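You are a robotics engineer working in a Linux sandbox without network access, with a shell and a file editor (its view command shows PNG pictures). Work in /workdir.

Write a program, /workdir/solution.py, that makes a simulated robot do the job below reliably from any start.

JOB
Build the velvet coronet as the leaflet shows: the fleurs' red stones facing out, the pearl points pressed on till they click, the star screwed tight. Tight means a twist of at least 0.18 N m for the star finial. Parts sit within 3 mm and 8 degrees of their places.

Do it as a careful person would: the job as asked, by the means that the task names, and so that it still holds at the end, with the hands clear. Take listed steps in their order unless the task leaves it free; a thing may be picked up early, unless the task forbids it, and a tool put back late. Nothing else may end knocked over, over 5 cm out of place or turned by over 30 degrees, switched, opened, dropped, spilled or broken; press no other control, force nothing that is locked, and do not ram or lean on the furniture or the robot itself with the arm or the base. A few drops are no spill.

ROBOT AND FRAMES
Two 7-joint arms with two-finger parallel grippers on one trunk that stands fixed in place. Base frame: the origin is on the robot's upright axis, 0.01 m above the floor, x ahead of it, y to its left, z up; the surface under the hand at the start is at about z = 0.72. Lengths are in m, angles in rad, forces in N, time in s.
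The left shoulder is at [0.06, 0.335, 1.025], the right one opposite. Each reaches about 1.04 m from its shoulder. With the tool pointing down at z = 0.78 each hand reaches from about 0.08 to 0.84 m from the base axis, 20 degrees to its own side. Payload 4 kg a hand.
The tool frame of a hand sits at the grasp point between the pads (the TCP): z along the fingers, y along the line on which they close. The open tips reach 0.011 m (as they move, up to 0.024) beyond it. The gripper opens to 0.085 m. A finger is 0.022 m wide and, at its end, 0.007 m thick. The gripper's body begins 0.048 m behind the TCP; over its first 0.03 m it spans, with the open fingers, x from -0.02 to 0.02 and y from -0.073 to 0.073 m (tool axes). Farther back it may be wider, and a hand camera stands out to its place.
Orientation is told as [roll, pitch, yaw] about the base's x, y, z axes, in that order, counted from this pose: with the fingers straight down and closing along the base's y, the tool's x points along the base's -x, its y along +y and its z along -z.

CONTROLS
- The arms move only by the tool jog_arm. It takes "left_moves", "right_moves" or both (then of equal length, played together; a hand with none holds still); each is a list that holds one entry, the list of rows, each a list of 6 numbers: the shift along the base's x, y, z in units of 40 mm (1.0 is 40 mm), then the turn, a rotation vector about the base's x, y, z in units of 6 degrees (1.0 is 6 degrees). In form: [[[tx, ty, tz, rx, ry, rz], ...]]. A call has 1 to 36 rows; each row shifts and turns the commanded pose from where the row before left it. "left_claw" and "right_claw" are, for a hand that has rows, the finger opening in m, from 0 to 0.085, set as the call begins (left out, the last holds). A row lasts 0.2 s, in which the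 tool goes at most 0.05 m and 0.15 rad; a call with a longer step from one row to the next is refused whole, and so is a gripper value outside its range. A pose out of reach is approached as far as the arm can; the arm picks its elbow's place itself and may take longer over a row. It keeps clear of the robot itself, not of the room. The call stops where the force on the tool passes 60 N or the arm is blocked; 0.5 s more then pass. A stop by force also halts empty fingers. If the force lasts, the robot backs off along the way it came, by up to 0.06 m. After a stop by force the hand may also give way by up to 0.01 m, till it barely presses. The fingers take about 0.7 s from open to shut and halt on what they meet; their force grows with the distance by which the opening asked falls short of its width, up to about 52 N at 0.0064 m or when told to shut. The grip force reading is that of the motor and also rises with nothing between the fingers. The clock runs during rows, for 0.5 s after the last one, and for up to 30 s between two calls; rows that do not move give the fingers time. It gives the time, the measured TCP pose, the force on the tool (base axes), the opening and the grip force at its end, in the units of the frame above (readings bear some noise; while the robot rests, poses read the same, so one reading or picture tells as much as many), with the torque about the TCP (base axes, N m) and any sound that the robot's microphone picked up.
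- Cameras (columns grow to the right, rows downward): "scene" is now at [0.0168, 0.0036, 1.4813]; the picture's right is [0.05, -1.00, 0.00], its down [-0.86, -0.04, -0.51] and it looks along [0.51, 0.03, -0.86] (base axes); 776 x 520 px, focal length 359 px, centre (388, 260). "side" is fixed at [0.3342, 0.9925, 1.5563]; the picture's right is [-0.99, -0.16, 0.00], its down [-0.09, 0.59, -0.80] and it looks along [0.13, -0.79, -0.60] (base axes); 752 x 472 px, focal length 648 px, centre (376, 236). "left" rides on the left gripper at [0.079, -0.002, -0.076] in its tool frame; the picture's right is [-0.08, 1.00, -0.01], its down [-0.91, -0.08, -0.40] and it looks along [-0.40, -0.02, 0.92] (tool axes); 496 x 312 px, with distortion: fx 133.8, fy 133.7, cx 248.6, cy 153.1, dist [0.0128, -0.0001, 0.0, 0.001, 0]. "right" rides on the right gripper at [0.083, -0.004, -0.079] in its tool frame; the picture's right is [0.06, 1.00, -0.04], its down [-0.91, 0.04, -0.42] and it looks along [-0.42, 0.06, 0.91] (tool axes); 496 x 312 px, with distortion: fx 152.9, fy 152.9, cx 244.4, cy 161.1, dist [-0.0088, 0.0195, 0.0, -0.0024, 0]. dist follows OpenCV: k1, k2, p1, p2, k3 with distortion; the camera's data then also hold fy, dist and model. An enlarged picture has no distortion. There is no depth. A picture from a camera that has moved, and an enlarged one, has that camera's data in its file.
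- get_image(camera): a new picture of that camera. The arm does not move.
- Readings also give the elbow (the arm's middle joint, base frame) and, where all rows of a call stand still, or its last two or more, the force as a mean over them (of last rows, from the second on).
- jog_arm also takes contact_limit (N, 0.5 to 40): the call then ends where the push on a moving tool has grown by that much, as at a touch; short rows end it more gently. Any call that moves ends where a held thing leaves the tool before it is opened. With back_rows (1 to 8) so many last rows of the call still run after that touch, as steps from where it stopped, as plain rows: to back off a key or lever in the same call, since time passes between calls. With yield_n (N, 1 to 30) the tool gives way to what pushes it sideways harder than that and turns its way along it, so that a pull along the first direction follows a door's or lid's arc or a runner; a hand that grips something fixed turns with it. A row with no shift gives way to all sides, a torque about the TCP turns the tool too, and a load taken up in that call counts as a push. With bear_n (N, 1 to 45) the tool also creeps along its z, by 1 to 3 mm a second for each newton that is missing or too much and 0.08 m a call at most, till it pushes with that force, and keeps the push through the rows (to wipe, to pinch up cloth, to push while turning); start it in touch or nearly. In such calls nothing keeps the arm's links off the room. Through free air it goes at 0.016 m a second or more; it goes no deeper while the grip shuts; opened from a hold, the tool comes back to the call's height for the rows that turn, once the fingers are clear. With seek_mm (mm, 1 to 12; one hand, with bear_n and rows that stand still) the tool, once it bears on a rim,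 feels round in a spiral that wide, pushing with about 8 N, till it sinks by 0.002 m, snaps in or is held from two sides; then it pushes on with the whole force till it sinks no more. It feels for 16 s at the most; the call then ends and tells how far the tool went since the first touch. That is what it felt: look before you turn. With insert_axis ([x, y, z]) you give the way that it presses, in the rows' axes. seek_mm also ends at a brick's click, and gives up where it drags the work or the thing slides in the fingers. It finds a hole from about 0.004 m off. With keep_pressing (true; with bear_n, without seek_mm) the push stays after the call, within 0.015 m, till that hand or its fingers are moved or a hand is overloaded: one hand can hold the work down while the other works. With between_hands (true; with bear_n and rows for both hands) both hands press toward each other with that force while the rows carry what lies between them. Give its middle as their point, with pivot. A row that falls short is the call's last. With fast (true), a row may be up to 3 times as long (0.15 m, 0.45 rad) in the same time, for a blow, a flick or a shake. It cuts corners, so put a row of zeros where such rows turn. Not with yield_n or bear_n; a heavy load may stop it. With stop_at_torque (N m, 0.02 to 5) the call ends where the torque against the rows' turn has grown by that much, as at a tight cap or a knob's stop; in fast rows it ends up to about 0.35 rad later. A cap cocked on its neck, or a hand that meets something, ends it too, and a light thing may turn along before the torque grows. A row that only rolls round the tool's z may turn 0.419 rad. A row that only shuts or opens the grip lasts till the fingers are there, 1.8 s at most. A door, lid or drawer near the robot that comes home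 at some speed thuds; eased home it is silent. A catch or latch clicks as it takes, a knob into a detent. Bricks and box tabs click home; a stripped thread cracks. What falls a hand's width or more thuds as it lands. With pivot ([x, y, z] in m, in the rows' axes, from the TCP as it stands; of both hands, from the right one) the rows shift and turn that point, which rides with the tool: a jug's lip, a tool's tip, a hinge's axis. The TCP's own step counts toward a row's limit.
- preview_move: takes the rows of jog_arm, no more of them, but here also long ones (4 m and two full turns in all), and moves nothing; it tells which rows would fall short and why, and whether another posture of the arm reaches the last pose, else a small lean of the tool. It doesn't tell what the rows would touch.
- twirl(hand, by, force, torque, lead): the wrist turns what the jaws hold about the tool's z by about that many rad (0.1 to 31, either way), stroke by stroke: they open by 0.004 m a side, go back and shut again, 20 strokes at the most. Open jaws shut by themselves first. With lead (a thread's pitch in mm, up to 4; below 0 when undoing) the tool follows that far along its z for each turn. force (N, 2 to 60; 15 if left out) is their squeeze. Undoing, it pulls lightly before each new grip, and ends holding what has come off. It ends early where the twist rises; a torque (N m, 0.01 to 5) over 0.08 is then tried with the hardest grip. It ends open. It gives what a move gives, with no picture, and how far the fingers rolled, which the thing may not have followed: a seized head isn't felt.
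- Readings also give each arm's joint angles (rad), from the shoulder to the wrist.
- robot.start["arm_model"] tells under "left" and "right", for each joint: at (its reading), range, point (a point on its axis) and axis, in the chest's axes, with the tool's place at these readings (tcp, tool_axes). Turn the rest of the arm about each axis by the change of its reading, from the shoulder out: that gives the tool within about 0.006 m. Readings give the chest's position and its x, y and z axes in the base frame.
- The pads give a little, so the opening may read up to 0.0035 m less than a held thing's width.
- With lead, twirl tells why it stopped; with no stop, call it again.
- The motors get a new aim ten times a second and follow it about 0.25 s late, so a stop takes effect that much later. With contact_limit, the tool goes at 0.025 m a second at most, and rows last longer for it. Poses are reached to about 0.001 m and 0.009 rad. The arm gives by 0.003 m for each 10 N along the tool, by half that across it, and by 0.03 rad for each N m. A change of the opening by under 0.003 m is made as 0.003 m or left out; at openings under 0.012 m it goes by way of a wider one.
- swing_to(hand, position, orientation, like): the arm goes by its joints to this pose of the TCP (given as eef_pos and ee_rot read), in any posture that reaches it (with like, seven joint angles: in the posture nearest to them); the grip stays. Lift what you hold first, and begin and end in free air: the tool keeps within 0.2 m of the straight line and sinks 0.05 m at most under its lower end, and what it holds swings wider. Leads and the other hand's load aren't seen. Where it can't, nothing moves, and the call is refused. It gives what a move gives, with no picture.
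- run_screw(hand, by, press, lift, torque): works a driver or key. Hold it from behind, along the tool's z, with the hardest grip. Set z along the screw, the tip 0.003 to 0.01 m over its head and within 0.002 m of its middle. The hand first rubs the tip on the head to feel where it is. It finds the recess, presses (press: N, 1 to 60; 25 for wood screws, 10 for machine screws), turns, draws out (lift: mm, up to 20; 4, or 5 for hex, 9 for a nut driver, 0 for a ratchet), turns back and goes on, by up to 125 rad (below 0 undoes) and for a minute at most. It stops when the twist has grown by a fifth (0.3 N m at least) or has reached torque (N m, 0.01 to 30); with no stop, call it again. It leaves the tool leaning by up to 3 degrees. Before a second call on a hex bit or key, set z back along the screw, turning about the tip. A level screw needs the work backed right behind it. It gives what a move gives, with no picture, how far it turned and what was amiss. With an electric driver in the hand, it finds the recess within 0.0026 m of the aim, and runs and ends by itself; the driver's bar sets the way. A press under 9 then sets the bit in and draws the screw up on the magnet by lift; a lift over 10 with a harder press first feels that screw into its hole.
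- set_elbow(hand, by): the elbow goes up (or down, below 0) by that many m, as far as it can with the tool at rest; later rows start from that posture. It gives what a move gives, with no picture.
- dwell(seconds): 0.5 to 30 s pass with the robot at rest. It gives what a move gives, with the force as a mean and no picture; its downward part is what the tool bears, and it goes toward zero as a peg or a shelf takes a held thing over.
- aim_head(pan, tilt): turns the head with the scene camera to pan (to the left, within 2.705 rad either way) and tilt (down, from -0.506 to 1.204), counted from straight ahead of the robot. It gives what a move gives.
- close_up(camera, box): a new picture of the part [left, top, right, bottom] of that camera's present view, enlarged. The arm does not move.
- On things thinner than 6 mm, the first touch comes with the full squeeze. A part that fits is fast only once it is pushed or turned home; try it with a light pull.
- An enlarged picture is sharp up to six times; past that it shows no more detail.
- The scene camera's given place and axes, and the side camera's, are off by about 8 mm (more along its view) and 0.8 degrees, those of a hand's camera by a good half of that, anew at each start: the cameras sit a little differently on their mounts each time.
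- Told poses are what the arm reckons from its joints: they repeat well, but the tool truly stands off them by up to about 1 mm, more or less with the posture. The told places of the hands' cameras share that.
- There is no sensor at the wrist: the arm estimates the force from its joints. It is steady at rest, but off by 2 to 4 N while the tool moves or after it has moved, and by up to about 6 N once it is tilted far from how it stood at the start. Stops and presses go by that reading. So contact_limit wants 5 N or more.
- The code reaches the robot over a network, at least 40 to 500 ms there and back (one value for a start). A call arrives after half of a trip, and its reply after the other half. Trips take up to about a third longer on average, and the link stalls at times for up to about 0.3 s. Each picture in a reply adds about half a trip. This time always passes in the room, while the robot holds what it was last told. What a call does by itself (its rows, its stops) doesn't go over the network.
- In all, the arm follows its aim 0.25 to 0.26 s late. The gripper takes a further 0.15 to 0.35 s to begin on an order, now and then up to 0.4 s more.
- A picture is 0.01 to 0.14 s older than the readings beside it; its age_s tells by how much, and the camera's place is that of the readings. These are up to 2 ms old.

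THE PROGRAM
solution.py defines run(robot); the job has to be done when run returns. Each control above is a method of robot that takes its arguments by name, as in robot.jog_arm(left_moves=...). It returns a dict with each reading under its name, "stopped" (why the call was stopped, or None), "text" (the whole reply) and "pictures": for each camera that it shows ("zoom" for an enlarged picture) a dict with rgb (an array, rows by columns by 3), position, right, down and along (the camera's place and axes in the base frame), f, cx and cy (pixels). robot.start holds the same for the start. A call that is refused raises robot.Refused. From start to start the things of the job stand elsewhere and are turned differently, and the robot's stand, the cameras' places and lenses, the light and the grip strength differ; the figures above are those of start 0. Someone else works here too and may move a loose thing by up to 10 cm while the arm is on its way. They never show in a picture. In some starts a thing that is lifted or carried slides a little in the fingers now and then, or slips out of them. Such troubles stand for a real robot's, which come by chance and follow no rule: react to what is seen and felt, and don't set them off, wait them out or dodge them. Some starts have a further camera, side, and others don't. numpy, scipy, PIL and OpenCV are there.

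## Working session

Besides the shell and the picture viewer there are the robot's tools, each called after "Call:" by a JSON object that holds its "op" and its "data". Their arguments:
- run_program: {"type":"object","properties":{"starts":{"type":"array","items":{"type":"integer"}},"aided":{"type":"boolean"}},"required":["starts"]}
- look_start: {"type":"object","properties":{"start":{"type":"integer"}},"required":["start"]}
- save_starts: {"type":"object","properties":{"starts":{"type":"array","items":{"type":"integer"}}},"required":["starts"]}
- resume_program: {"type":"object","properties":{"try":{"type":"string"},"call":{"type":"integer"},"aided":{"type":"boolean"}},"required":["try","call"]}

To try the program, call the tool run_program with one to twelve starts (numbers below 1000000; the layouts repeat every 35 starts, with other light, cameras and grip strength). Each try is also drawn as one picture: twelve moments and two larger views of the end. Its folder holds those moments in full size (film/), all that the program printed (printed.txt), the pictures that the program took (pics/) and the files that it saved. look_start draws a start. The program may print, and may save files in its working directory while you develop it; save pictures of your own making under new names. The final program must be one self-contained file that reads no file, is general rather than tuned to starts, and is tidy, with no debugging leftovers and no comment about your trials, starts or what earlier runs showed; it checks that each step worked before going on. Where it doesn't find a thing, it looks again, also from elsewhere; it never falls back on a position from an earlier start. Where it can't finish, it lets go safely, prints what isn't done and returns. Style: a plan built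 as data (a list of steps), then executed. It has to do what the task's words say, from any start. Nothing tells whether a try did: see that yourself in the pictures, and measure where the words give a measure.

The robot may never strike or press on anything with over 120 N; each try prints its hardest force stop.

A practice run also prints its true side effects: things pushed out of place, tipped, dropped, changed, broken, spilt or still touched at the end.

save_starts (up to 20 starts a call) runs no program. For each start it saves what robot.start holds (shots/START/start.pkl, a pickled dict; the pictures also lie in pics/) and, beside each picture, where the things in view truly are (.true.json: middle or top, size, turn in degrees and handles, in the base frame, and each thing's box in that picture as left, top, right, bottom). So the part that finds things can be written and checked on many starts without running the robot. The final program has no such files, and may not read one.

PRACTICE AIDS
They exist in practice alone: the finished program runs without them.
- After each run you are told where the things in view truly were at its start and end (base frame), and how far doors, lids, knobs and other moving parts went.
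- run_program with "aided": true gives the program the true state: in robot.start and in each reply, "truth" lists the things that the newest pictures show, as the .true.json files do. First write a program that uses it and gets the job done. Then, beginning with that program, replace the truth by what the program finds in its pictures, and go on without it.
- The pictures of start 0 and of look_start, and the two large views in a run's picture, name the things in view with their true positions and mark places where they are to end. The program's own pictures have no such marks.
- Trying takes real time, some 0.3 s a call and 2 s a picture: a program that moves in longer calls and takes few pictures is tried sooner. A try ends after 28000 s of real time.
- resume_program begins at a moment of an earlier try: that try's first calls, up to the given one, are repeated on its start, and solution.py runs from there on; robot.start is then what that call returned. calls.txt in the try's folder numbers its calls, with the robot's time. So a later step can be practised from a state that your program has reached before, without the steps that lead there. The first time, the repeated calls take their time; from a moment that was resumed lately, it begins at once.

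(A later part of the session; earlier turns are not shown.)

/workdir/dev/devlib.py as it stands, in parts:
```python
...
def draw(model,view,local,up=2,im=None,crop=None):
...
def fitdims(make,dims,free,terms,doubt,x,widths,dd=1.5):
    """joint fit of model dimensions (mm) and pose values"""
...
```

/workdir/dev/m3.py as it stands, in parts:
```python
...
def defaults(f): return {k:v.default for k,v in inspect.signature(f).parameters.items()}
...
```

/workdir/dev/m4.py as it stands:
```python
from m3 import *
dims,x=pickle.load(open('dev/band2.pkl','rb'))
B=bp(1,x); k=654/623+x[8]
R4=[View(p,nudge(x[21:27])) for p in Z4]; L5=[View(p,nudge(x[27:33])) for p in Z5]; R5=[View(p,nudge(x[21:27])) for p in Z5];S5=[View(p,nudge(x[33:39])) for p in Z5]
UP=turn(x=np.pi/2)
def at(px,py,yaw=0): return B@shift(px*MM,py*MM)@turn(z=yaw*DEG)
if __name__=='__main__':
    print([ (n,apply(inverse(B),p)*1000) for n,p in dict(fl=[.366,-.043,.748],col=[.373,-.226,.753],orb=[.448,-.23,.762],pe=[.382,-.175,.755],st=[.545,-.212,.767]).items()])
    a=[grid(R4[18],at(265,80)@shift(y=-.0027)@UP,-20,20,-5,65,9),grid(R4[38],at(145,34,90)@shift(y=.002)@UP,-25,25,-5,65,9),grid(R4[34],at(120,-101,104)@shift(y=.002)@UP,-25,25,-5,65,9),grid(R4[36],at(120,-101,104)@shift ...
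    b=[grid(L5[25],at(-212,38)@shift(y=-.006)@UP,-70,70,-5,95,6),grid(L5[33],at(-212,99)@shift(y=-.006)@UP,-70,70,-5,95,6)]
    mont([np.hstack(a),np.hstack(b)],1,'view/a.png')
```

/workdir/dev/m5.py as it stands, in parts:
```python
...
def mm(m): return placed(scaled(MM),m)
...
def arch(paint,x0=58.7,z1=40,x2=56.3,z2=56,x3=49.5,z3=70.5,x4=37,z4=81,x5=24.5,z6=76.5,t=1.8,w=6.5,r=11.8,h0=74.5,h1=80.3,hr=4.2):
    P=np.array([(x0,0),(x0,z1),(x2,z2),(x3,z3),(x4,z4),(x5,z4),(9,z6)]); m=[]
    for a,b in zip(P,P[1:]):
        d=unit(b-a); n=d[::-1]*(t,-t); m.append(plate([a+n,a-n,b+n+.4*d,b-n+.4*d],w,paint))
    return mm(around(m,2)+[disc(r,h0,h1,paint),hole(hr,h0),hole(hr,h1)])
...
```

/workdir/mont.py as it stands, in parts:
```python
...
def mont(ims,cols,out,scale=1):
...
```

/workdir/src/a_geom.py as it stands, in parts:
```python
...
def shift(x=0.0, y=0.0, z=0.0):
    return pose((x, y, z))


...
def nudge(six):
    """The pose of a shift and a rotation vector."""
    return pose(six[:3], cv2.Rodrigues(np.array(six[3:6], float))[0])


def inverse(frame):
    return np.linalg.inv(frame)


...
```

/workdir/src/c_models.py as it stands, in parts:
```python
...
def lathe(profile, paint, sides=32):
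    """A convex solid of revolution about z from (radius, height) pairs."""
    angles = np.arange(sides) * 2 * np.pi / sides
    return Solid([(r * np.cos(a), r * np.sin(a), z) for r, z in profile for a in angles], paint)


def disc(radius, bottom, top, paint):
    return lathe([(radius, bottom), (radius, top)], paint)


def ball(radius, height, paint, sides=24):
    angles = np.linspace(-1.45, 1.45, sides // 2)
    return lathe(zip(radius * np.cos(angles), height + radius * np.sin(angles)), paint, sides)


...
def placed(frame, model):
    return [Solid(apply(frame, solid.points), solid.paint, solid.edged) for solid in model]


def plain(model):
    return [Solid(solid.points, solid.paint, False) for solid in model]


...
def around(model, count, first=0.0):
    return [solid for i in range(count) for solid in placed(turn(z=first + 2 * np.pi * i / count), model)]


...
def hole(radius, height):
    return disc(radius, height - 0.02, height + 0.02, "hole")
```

View /workdir/view/a.png

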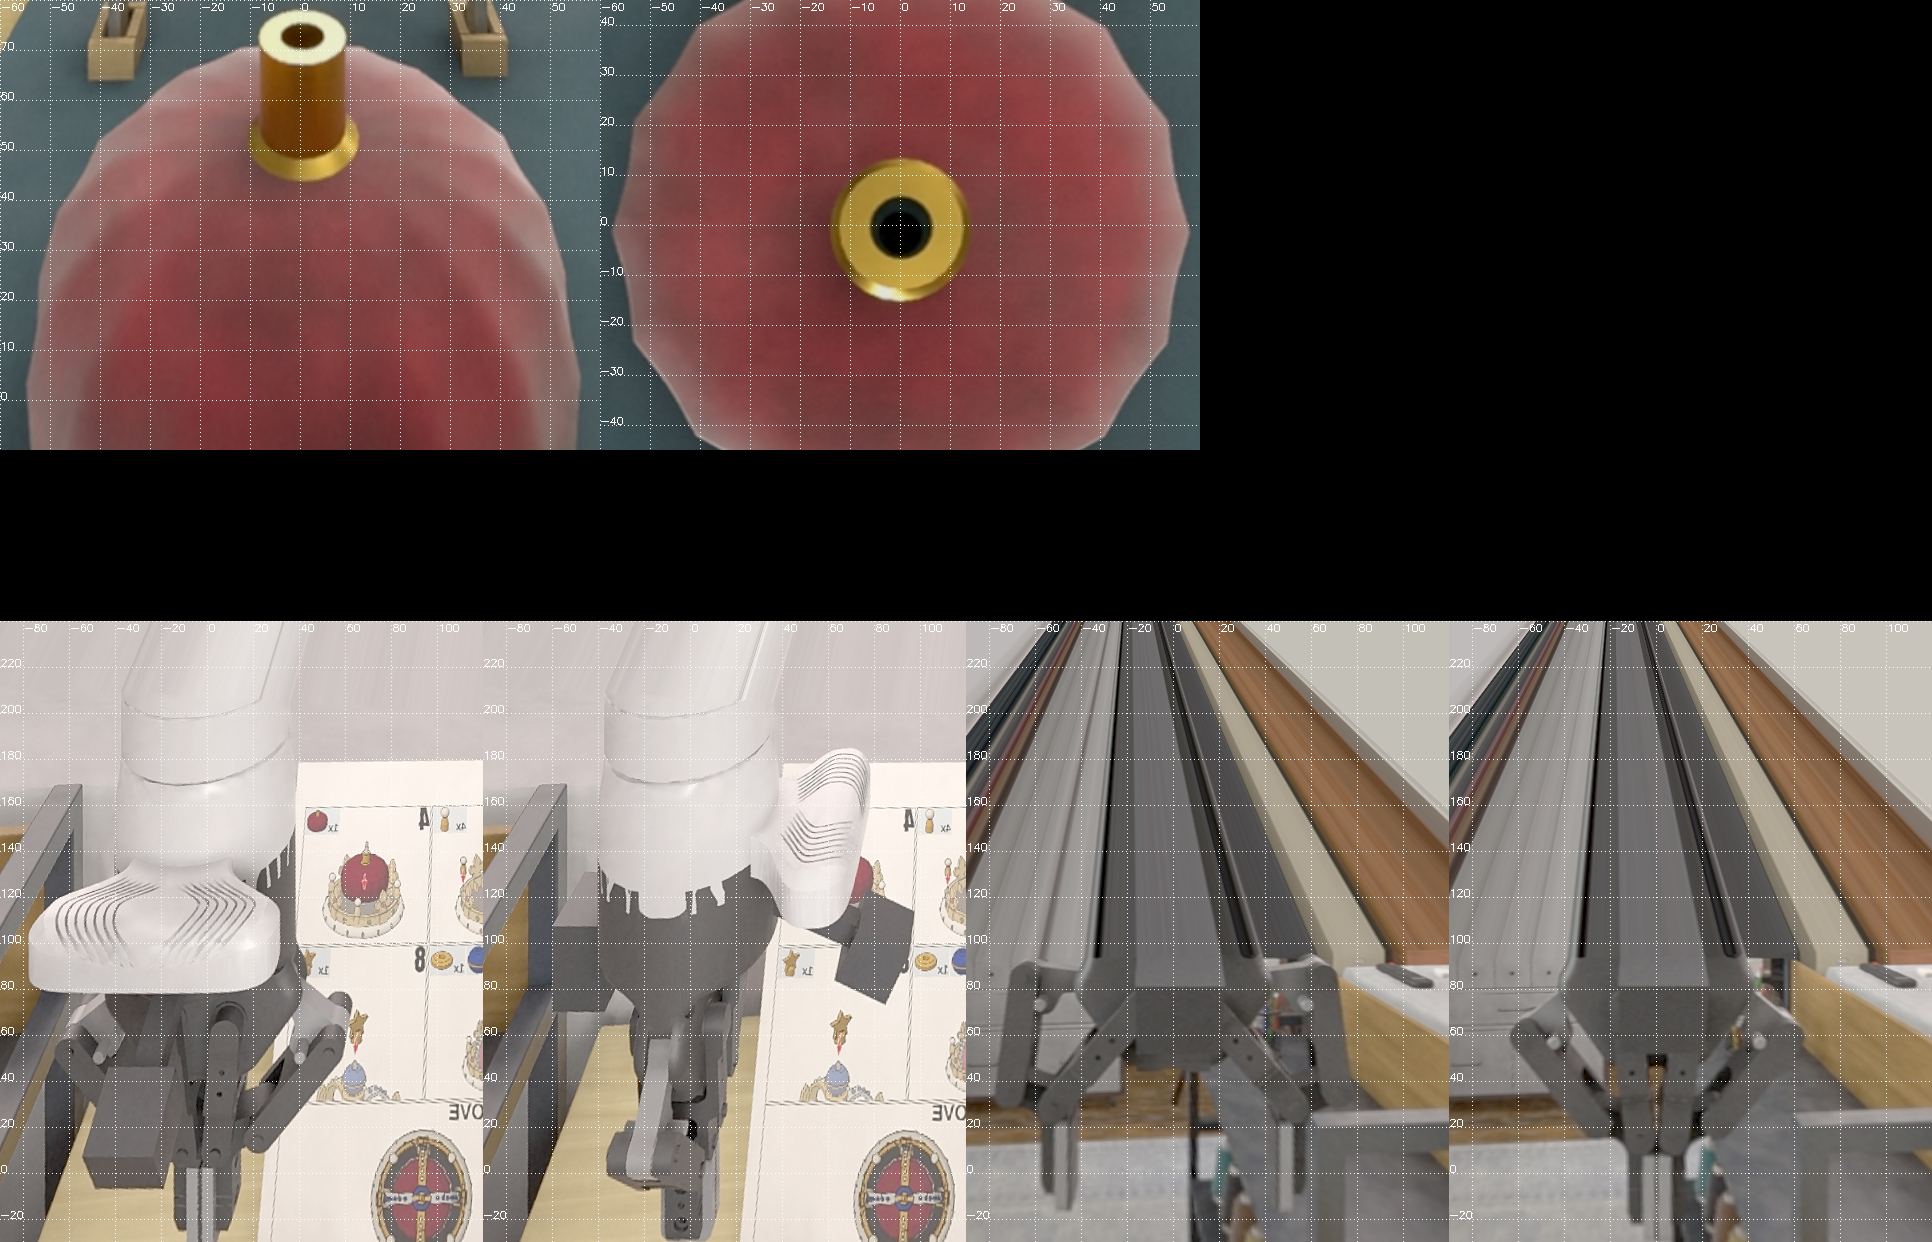

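```bash
cd /workdir; cat > dev/m7.py <<'E'
from m5 import *
def dome(r0=50.5,z0=1,r1=51,z1=12,r2=47,z2=27,r3=37,z3=41,r4=20,z4=50,nr=8.6,h=73.5,fr=11,fz=50.5,hr=4.3):
    return mm([lathe([(r0,z0),(r1,z1),(r2,z2),(r3,z3),(r4,z4)],'velvet'),disc(nr,fz,h,'gold'),lathe([(fr,fz),(nr,fz+2.5)],'gold'),hole(hr,h)])
def orb(r0=15.5,r1=14.3,r2=11.3,r3=7.5,h=26.5,br=16.1,e=1.34,hr=4.39):
    p=[(r0,0),(r1,5.5),(r2,10.5),(r3,h/2)]
    return mm([lathe([(r,h/2+s*z) for r,z in p for s in (-1,1)],'blue'),disc(br,h/2-e,h/2+e,'gold'),hole(hr,0),hole(hr,h)])
def beads(paint,r=2.4,**k):
    return mm(around([s for i in range(len(k)//2) for s in placed(shift(k[f'x{i}']),[ball(r,k[f'z{i}'],paint,12)])],2))
def sil(**k): return plain(arch('steel',59.2,41.5,57.2,55,50,70.9,37.75,81.3,24.8,75.9,1.85,6.66,11.86,73.7,79.3,4.4))+beads('blue',**k)
def gol(**k): return plain(arch('gold',59.2,41.5,57.2,60.7,50,76.6,37.75,87,24.8,81.6,1.85,6.66,11.86,79.4,85,4.4))+beads('white',**k)
bd=dict(r=2.4,x0=26.7,z0=84,x1=35.7,z1=84,x2=44,z2=79.5,x3=51,z3=73.5,x4=55.5,z4=65,x5=59,z5=57)
jobs=[('orb',orb,defaults(orb),at(290.5,-10.6),R4[21:25]),('collar',collar,{**defaults(collar),'r2':9,'h':9.6},at(293,-83),R4[25:29]),('dome',dome,defaults(dome),at(-213,-69.5),L5[15:23]),
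('s',sil,bd,at(-212.5,38.6),L5[23:31]),('g',gol,{k:v+5.7*(k[0]=='z') for k,v in bd.items()},at(-212.2,100.2),L5[31:39])]
ims=[]
for n,mk,d,T,vs in jobs:
    terms=[(v,lambda y,v=v:inverse(v.pose)@T@nudge(y)) for v in vs]
    doubt=np.array([.003,.003,.0001,.005,.005,.1])*(1 if len(n)>1 else .001)
    d,y=fitdims(mk,d,list(d),terms,doubt,np.zeros(6),[.003,.002,.0015,.001,.001,.0005,.0005],dd=1. if n!='dome' else 3); print(y*1000)
    ims+=[draw(mk(**d),v,p(y),crop=330) for v,p in terms[1:4 if len(vs)<5 else 7:1 if len(vs)<5 else 2]]
mont(ims,6,'view/a.png',.8)
E
python3 dev/m7.py; df -h /workdir | tail -1
```

```text
r0=15.43(0.13), r1=14.54(0.04), r2=11.48(0.04), r3=8.88(0.08), h=26.83(0.12), br=16.09(0.02), e=1.42(0.07), hr=4.36(0.03)
[ 0.034  0.01   0.063 -3.484  6.695 33.081]
r=15.14(0.02), r2=9.00(1.00), h=10.21(0.17), e=1.79(0.06), hr=4.25(0.04)
[  0.044  -0.046   0.03   -1.917   1.078 -19.198]
r0=49.64(0.10), z0=5.79(0.35), r1=52.10(0.04), z1=21.91(0.26), r2=47.87(0.03), z2=39.04(0.12), r3=39.01(0.27), z3=47.96(0.26), r4=20.00(3.00), z4=50.00(3.00), nr=8.46(0.03), h=73.98(0.11), fr=11.06(0.02), fz=54.07(0.11), hr=4.36(0.02)
[  0.155  -1.075   0.042  -0.015  -0.886 103.694]
r=2.50(0.02), x0=27.62(0.04), z0=83.38(0.08), x1=36.86(0.04), z1=83.29(0.08), x2=44.50(0.07), z2=78.50(0.08), x3=51.53(0.07), z3=72.54(0.07), x4=55.44(0.08), z4=64.56(0.09), x5=59.05(0.08), z5=56.35(0.10)
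[-0.001 -0.003 -0.     0.001 -0.     0.007]
r=2.31(0.02), x0=24.56(0.04), z0=89.38(0.08), x1=33.95(0.05), z1=89.27(0.09), x2=42.28(0.07), z2=86.39(0.09), x3=49.38(0.09), z3=80.54(0.10), x4=54.67(0.10), z4=72.96(0.12), x5=58.30(0.09), z5=64.68(0.13)
[-0.002 -0.001  0.     0.    -0.    -0.033]
/dev/vda        252G  1.6G   80G   2% /
```

View /workdir/view/a.png

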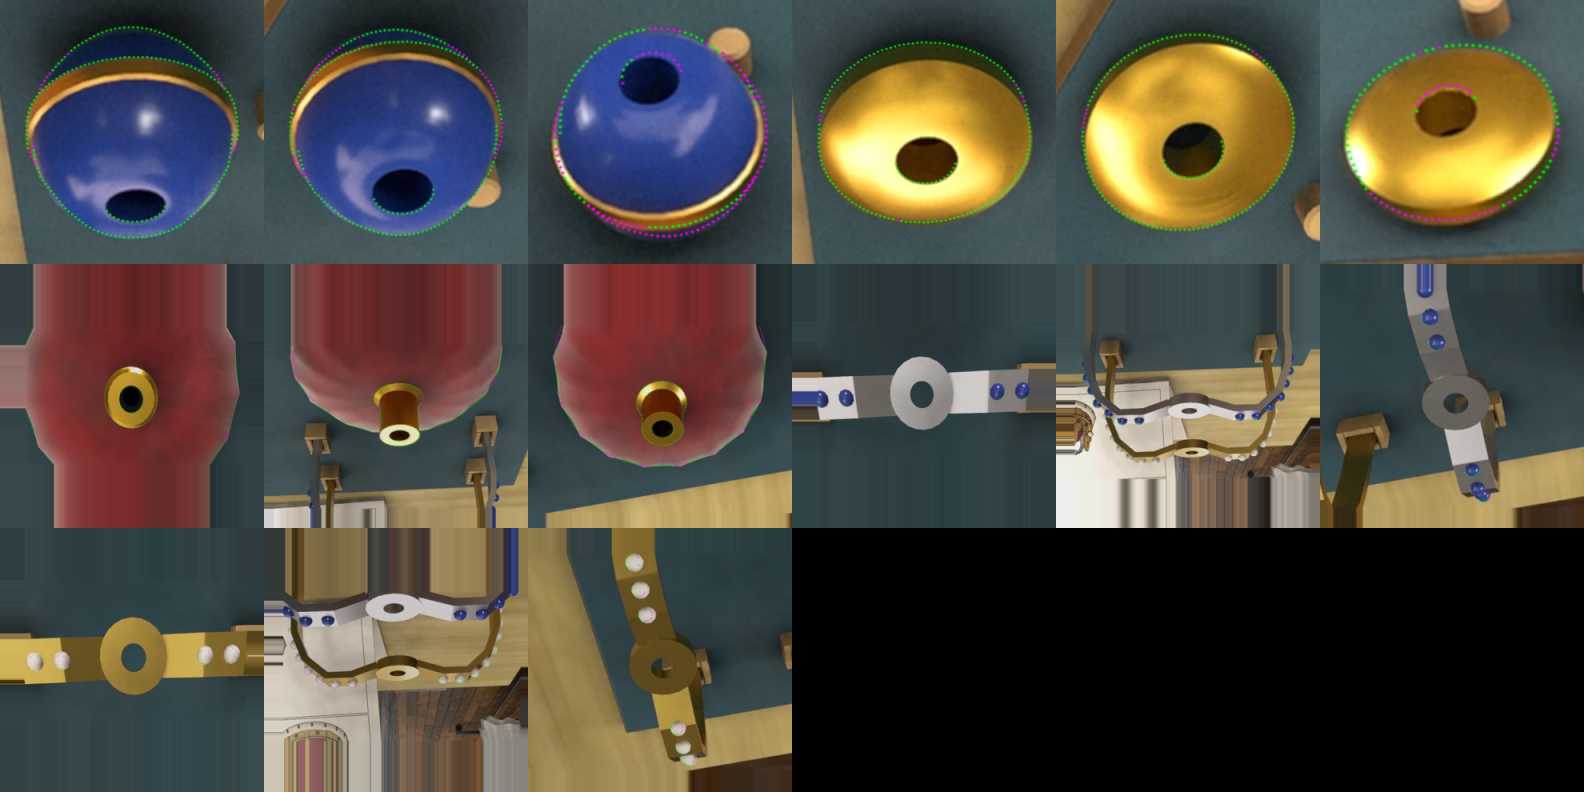

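```bash
cd /workdir && ls -la . src dev runs && cat src/a_geom.py
```

```text
.:
total 56
drwxr-xr-x  9 agent agent 4096 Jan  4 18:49 .
drwxr-xr-x 22 root  root  4096 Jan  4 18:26 ..
drwxr-xr-x  2 agent agent 4096 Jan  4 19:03 dev
-rw-r--r--  1 agent agent  692 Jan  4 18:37 mont.py
drwxr-xr-x  2 agent agent 4096 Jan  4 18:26 pics
drwxr-xr-x  6 agent agent 4096 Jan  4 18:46 runs
drwxr-xr-x 22 agent agent 4096 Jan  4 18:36 shots
-rw-r--r--  1 agent agent 5521 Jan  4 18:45 solution.py
drwxr-xr-x  2 agent agent 4096 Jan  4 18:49 src
drwxr-xr-x  3 agent agent 4096 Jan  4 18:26 start0
-rw-r--r--  1 agent agent  968 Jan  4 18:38 tab.py
drwxr-xr-x  2 agent agent 4096 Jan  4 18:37 view

dev:
total 72
drwxr-xr-x 2 agent agent 4096 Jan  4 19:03 .
drwxr-xr-x 9 agent agent 4096 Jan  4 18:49 ..
-rw-r--r-- 1 agent agent 2009 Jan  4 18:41 ba0.py
-rw-r--r-- 1 agent agent 1142 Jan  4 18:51 band.pkl
-rw-r--r-- 1 agent agent 1209 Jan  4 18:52 band2.pkl
-rw-r--r-- 1 agent agent 3617 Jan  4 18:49 devlib.py
-rw-r--r-- 1 agent agent  254 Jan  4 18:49 m1.py
-rw-r--r-- 1 agent agent 2221 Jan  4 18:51 m2.py
-rw-r--r-- 1 agent agent 2399 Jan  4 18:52 m3.py
-rw-r--r-- 1 agent agent  966 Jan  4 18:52 m4.py
-rw-r--r-- 1 agent agent 3458 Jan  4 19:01 m5.py
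-rw-r--r-- 1 agent agent 1168 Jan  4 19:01 m6.py
-rw-r--r-- 1 agent agent 1777 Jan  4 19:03 m7.py
-rw-r--r-- 1 agent agent 1598 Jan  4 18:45 shelf.py
-rw-r--r-- 1 agent agent 1037 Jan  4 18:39 x1.py
-rw-r--r-- 1 agent agent 2696 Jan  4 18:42 x2.py
-rw-r--r-- 1 agent agent 2603 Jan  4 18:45 x3.py
-rw-r--r-- 1 agent agent 2918 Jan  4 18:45 xlib.py

runs:
total 24
drwxr-xr-x 6 agent agent 4096 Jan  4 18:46 .
drwxr-xr-x 9 agent agent 4096 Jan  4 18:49 ..
drwxr-xr-x 4 agent agent 4096 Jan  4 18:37 002_start0
drwxr-xr-x 4 agent agent 4096 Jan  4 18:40 003_start0
drwxr-xr-x 4 agent agent 4096 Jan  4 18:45 004_start9
drwxr-xr-x 4 agent agent 4096 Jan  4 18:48 005_start9

src:
total 28
drwxr-xr-x 2 agent agent  4096 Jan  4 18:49 .
drwxr-xr-x 9 agent agent  4096 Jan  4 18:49 ..
-rw-r--r-- 1 agent agent  2044 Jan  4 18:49 a_geom.py
-rw-r--r-- 1 agent agent 11422 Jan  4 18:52 b_vision.py
-rw-r--r-- 1 agent agent  1967 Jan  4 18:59 c_models.py
"""Builds the velvet coronet with two arms.

Things are found by fitting the outlines of small solid models to enlarged
pictures. Poses are 4 x 4 matrices in metres. The board's frame has its origin
under the post, x to the robot's right and y away from it.
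"""
import itertools
from dataclasses import dataclass, field
from functools import cached_property

import cv2
import numpy as np
from scipy import ndimage
from scipy.spatial import ConvexHull
from scipy.spatial.transform import Rotation

MM = 0.001
DEG = np.pi / 180
HANDS = ("left", "right")
OTHER = {"left": "right", "right": "left"}
SIDE = {"left": 1, "right": -1}


class Trouble(Exception):
    """A step has not worked this time."""


# ---------------------------------------------------------------- poses

def pose(position=(0, 0, 0), rotation=None):
    result = np.eye(4)
    result[:3, 3] = position
    if rotation is not None:
        result[:3, :3] = rotation
    return result


def shift(x=0.0, y=0.0, z=0.0):
    return pose((x, y, z))


def turn(x=0.0, y=0.0, z=0.0):
    return nudge((0, 0, 0, x, y, z))


def nudge(six):
    """The pose of a shift and a rotation vector."""
    return pose(six[:3], cv2.Rodrigues(np.array(six[3:6], float))[0])


def inverse(frame):
    return np.linalg.inv(frame)


def apply(frame, points):
    return np.asarray(points) @ frame[:3, :3].T + frame[:3, 3]


def difference(start, goal):
    """Shift and rotation vector, in the base's axes, from start to goal."""
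    spin = Rotation.from_matrix(goal[:3, :3] @ start[:3, :3].T).as_rotvec()
    return np.r_[goal[:3, 3] - start[:3, 3], spin]


def moved(frame, six):
    """The frame, shifted, and turned about its own origin, in the base's axes."""
    return pose(frame[:3, 3] + six[:3], nudge(six)[:3, :3] @ frame[:3, :3])


def length(vectors):
    return np.linalg.norm(vectors, axis=-1)


def unit(vectors):
    return vectors / (length(vectors)[..., None] + 1e-12)


def ramp(value, zero, one):
    return np.clip((value - zero) / (one - zero), 0, 1)


DOWN = turn(y=np.pi)
```

```bash
cd /workdir && cat src/b_vision.py && cat src/c_models.py
```

```text
# ---------------------------------------------------------------- solids and outlines

class Solid:
    """A convex piece of a model, which is a list of these. One that is not edged only hides others."""

    def __init__(self, points, paint, edged=True):
        self.points = np.asarray(points, float)
        self.paint = paint
        self.edged = edged
        self.centre = (self.points.min(0) + self.points.max(0)) / 2
        self.radius = length(self.points - self.centre).max()

    @cached_property
    def planes(self):
        return np.unique(ConvexHull(self.points).equations.round(7), axis=0)

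    def entry(self, eye, rays):
        """How far each unit ray from the eye goes before it enters the solid."""
        result = np.full(len(rays), np.inf)
        towards = self.centre - eye
        near = np.flatnonzero(towards @ towards - (rays @ towards) ** 2 < self.radius ** 2)
        if len(near):
            slope = rays[near] @ self.planes[:, :3].T + 1e-12
            depth = -(self.planes[:, :3] @ eye + self.planes[:, 3]) / slope
            enter = np.where(slope < 0, depth, -np.inf).max(1)
            leave = np.where(slope > 0, depth, np.inf).min(1)
            result[near] = np.where((enter < leave) & (enter > 0), enter, np.inf)
        return result

    def rim(self, eye, step):
        """Even steps round the silhouette: the two corners of each and the share between them."""
        rays = self.points - eye
        ahead = unit(self.centre - eye)
        right = unit(np.cross(ahead, (0.36, 0.48, 0.8)))
        flat = rays @ np.c_[right, np.cross(ahead, right)] / (rays @ ahead)[:, None]
        flat *= length(self.centre - eye) / step
        first = cv2.convexHull(flat.astype(np.float32), returnPoints=False)[:, 0]
        second = np.roll(first, -1)
        sides = length(flat[second] - flat[first]) + 1e-9
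        ends = np.cumsum(sides)
        count = max(int(ends[-1]), 6)
        along = (np.arange(count) + 0.5) * ends[-1] / count
        side = np.searchsorted(ends, along)
        return first[side], second[side], 1 - (ends[side] - along) / sides[side]


@dataclass
class Outline:
    """Points on the visible edges of a model, with their directions and the paint inside."""
    points: np.ndarray
    tangents: np.ndarray
    paints: np.ndarray

    def part(self, keep):
        return Outline(self.points[keep], self.tangents[keep], self.paints[keep])


def outline(model, eye, step):
    """The edges between different paints, seen from an eye in the model's frame."""
    points, tangents, owners = [], [], []
    for index, solid in enumerate(model):
        if not solid.edged:
            continue
        first, second, share = solid.rim(eye, step)
        side = solid.points[second] - solid.points[first]
        points.append(solid.points[first] + side * share[:, None])
        tangents.append(unit(side))
        owners.append(np.full(len(share), index))
    points, tangents, owners = map(np.concatenate, (points, tangents, owners))
    paints = np.array([solid.paint for solid in model])[owners]
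    beside = points + 0.15 * MM * unit(np.cross(tangents, points - eye))
    rays, depth = unit(beside - eye), length(beside - eye)
    seen = np.ones(len(points), bool)
    for index, solid in enumerate(model):
        test = np.flatnonzero(seen & (owners != index))
        limit = np.where(paints[test] == solid.paint, np.inf, depth[test])
        seen[test] = solid.entry(eye, rays[test]) >= limit
    return Outline(points, tangents, paints).part(seen)


# ---------------------------------------------------------------- pictures

def likeness(paint, rgb):
    """How well colours match a paint, from 0 to 1."""
    r, g, b = np.moveaxis(np.asarray(rgb, np.float32) + 6, -1, 0)
    low, high = np.minimum(np.minimum(r, g), b), np.maximum(np.maximum(r, g), b)
    if paint in ("gold", "wood"):
        return np.maximum(ramp(np.minimum(r, 1.3 * g) / b, 1.05, 1.6), 0.6 * ramp(np.minimum(r, g), 235, 255))
    if paint == "white":
        return ramp(low / high, 0.55, 0.72) * ramp(low, 50, 100)
    if paint == "steel":
        return ramp(low / high, 0.5, 0.75)
    if paint == "blue":
        return ramp(b / np.maximum(r, g), 1.25, 1.6)
    if paint == "red":
        return ramp(r / g, 1.7, 2.4) * ramp(b / g, 0.45, 0.7)
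    if paint == "velvet":
        return ramp(r / g, 1.0, 1.3) * ramp(b / g, 0.7, 0.85)
    if paint == "felt":
        return ramp(np.minimum(g, 1.15 * b) / r, 1.1, 1.25) * ramp(b / g, 1.6, 1.4)
    return np.ones(r.shape, np.float32)


def contrast(change, level):
    """Strength of a colour change; a change of hue counts more than one of shade."""
    relative = change / (level + 0.5 * level.mean(-1, keepdims=True) + 20)
    return 2 * relative - relative.mean(-1, keepdims=True)


class View:
    """A picture with its camera's pose, and the solids (in the base frame) that may hide things."""

    def __init__(self, picture, correction=np.eye(4), blinds=()):
        self.rgb = np.asarray(picture["rgb"], np.float32)
        self.f = picture["f"]
        self.middle = np.array([picture["cx"], picture["cy"]]) - 0.5
        axes = np.array([picture["right"], picture["down"], picture["along"]]).T
        self.told = pose(picture["position"], Rotation.from_matrix(axes).as_matrix())
        self.pose = self.told @ correction
        self.blinds = list(blinds)

    def pixels(self, local):
        return local[..., :2] / np.maximum(local[..., 2:], 1e-3) * self.f + self.middle

    def project(self, points):
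        return self.pixels(apply(inverse(self.pose), points))

    def on_level(self, pixels, z):
        """The points at height z that these pixels show."""
        flat = (np.atleast_2d(pixels) - self.middle) / self.f
        rays = np.c_[flat, np.ones(len(flat))] @ self.pose[:3, :3].T
        return self.pose[:3, 3] + rays * ((z - self.pose[2, 3]) / rays[:, 2:])

    def grain(self, point):
        """The size of a pixel at a point."""
        return length(point - self.pose[:3, 3]) / self.f

    def sample(self, pixels):
        return cv2.remap(self.rgb, pixels.astype(np.float32), None, cv2.INTER_LINEAR,
                         borderMode=cv2.BORDER_REPLICATE)

    def shows(self, points):
        pixels = self.project(points)
        seen = np.all((pixels > 2) & (pixels < np.array(self.rgb.shape[1::-1]) - 3), axis=1)
        eye = self.pose[:3, 3]
        rays, depth = unit(points - eye), length(points - eye)
        for solid in self.blinds:
            seen &= solid.entry(eye, rays) > depth
        return seen


class Edges:
    """The edges that a picture shows along the normals of a model's outline."""

    def __init__(self, model, view, local, reach, spacing=3.0):
        eye = inverse(local)[:3, 3]
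        centre = np.mean([solid.centre for solid in model], axis=0)
        self.view = view
        self.grain = length(eye - centre) / view.f
        whole = outline(model, eye, spacing * self.grain)
        self.line = whole.part(view.shows(apply(view.pose @ local, whole.points)))
        self.share = len(self.line.points) / max(len(whole.points), 1)
        self.origin = view.pixels(apply(local, self.line.points))
        along = unit(view.pixels(apply(local, self.line.points + 1e-5 * self.line.tangents)) - self.origin)
        self.normal = along[:, ::-1] * (1, -1)
        span = int(min(reach / self.grain, 60)) + 6
        steps = np.arange(-span, span + 1.0)
        self.offset = np.zeros((len(along), len(steps) - 6))
        self.quality = self.offset.copy()
        if len(along):
            self.scan(steps, along)

    def scan(self, steps, along):
        lines = self.origin[:, None] + steps[:, None] * self.normal[:, None]
        before, on, after = (self.view.sample(lines + side * along[:, None]) for side in (-1, 0, 1))
        profile = ndimage.gaussian_filter1d((before + on + after) / 3, 0.6, axis=1)
        change = np.gradient(profile, axis=1) * 2
        steep = length(change)
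        inner, peak, outer = steep[:, 2:-4], steep[:, 3:-3], steep[:, 4:-2]
        crest = (peak > inner) & (peak >= outer)
        self.offset = steps[3:-3] + np.where(crest, (outer - inner) / (4 * peak - 2 * inner - 2 * outer + 1e-6), 0)
        strength = length(contrast(change, profile))[:, 3:-3]
        square = peak ** 2 / (peak ** 2 + 3 * length(after - before)[:, 3:-3] ** 2 + 1e-6)
        match = np.ones_like(peak)
        for paint in np.unique(self.line.paints):
            rows = self.line.paints == paint
            like = likeness(paint, profile[rows])
            match[rows] = (0.15 + 0.85 * like[:, :-6]) * (1 - 0.45 * like[:, 6:])
        self.quality = crest * square * match * strength ** 2 / (strength ** 2 + 0.12 ** 2)

    def travel(self, local):
        """How far the outline's points go along their normals with the model at another pose."""
        return ((self.view.pixels(apply(local, self.line.points)) - self.origin) * self.normal).sum(1)

    def pull(self, travel, blur):
        """For each point, the way to the edges near it, and how much that counts."""
        gap = self.offset - travel[:, None]
        weight = self.quality ** 2 * np.exp(-0.5 * (gap / blur) ** 2)
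        total = weight.sum(1)
        return (weight * gap).sum(1) / (total + 1e-9), total / (total + 0.1)

    def support(self, local, blur=1.2):
        gap = self.offset - self.travel(local)[:, None]
        return (self.quality * np.exp(-0.5 * (gap / max(blur, 0.35 * MM / self.grain)) ** 2)).max(1)


@dataclass
class Fit:
    values: np.ndarray
    spread: np.ndarray
    scores: list
    shares: list

    @property
    def score(self):
        return np.dot(self.scores, self.shares) / (np.sum(self.shares) + 1e-9)


def fit(terms, doubt, reach, start=None, spacing=3.0):
    """Finds the values that lay outlines on the edges in pictures.

    A term is a model, a view and a function from the values to the model's pose
    in that camera. doubt is how far each value may be from zero, and reach how
    far the outlines may be off at first.
    """
    doubt = np.asarray(doubt, float)
    values = np.zeros(len(doubt)) if start is None else np.array(start, float)
    probes = np.eye(len(doubt)) * 1e-5
    rounds = max(2, int(np.log2(reach / (0.25 * MM))) + 1)
    for width in reach * 0.5 ** np.arange(rounds):
        linear = []
        for model, view, place in terms:
            edges = Edges(model, view, place(values), 1.3 * width, spacing)
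            linear.append((edges, np.stack([edges.travel(place(values + probe)) for probe in probes], 1) / 1e-5))
        step = np.zeros(len(doubt))
        for share in np.geomspace(0.6, 0.3, 6):
            stiffness, force = np.diag(doubt ** -2), -(values + step) / doubt ** 2
            for edges, slopes in linear:
                blur = max(share * width / edges.grain, 1.0)
                gap, weight = edges.pull(slopes @ step, blur)
                weighted = slopes.T * weight / (1 + 0.1 * blur ** 2)
                stiffness += weighted @ slopes
                force += weighted @ gap
            step += np.linalg.solve(stiffness, force)
        values += step
    supports = [edges.support(place(values)) for (edges, _), (_, _, place) in zip(linear, terms)]
    return Fit(values, np.sqrt(np.diag(np.linalg.inv(stiffness))),
               [support.sum() / max(len(support), 1) for support in supports],
               [edges.share for edges, _ in linear])


# ---------------------------------------------------------------- models, in mm at the nominal size

def lathe(profile, paint, sides=32):
    """A convex solid of revolution about z from (radius, height) pairs."""
    angles = np.arange(sides) * 2 * np.pi / sides
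    return Solid([(r * np.cos(a), r * np.sin(a), z) for r, z in profile for a in angles], paint)


def disc(radius, bottom, top, paint):
    return lathe([(radius, bottom), (radius, top)], paint)


def ball(radius, height, paint, sides=24):
    angles = np.linspace(-1.45, 1.45, sides // 2)
    return lathe(zip(radius * np.cos(angles), height + radius * np.sin(angles)), paint, sides)


def block(xs, ys, zs, paint):
    return Solid(list(itertools.product(xs, ys, zs)), paint)


def placed(frame, model):
    return [Solid(apply(frame, solid.points), solid.paint, solid.edged) for solid in model]


def plain(model):
    return [Solid(solid.points, solid.paint, False) for solid in model]


def scaled(factor):
    return np.diag([factor, factor, factor, 1.0])


def around(model, count, first=0.0):
    return [solid for i in range(count) for solid in placed(turn(z=first + 2 * np.pi * i / count), model)]


def ring(profile, paint, count=24):
    """A ring with a convex cross-section, as overlapping sectors."""
    sag = np.cos(np.pi / count)
    middle = np.mean([r for r, _ in profile])
    points = [(r * np.cos(a), r * np.sin(a), z)
              for r, z in ((r * 3 / (1 + 2 * sag) if r < middle else r, z) for r, z in profile)
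              for a in np.linspace(-np.pi / count, np.pi / count, 4)]
    return around([Solid(points, paint)], count)


def plate(corners, half, paint):
    """A convex plate in the x-z plane."""
    return Solid([(x, y, z) for x, z in corners for y in (-half, half)], paint)


def both_sides(corners):
    return [(side * x, z) for x, z in corners for side in (-1, 1)]


def hole(radius, height):
    return disc(radius, height - 0.02, height + 0.02, "hole")
```

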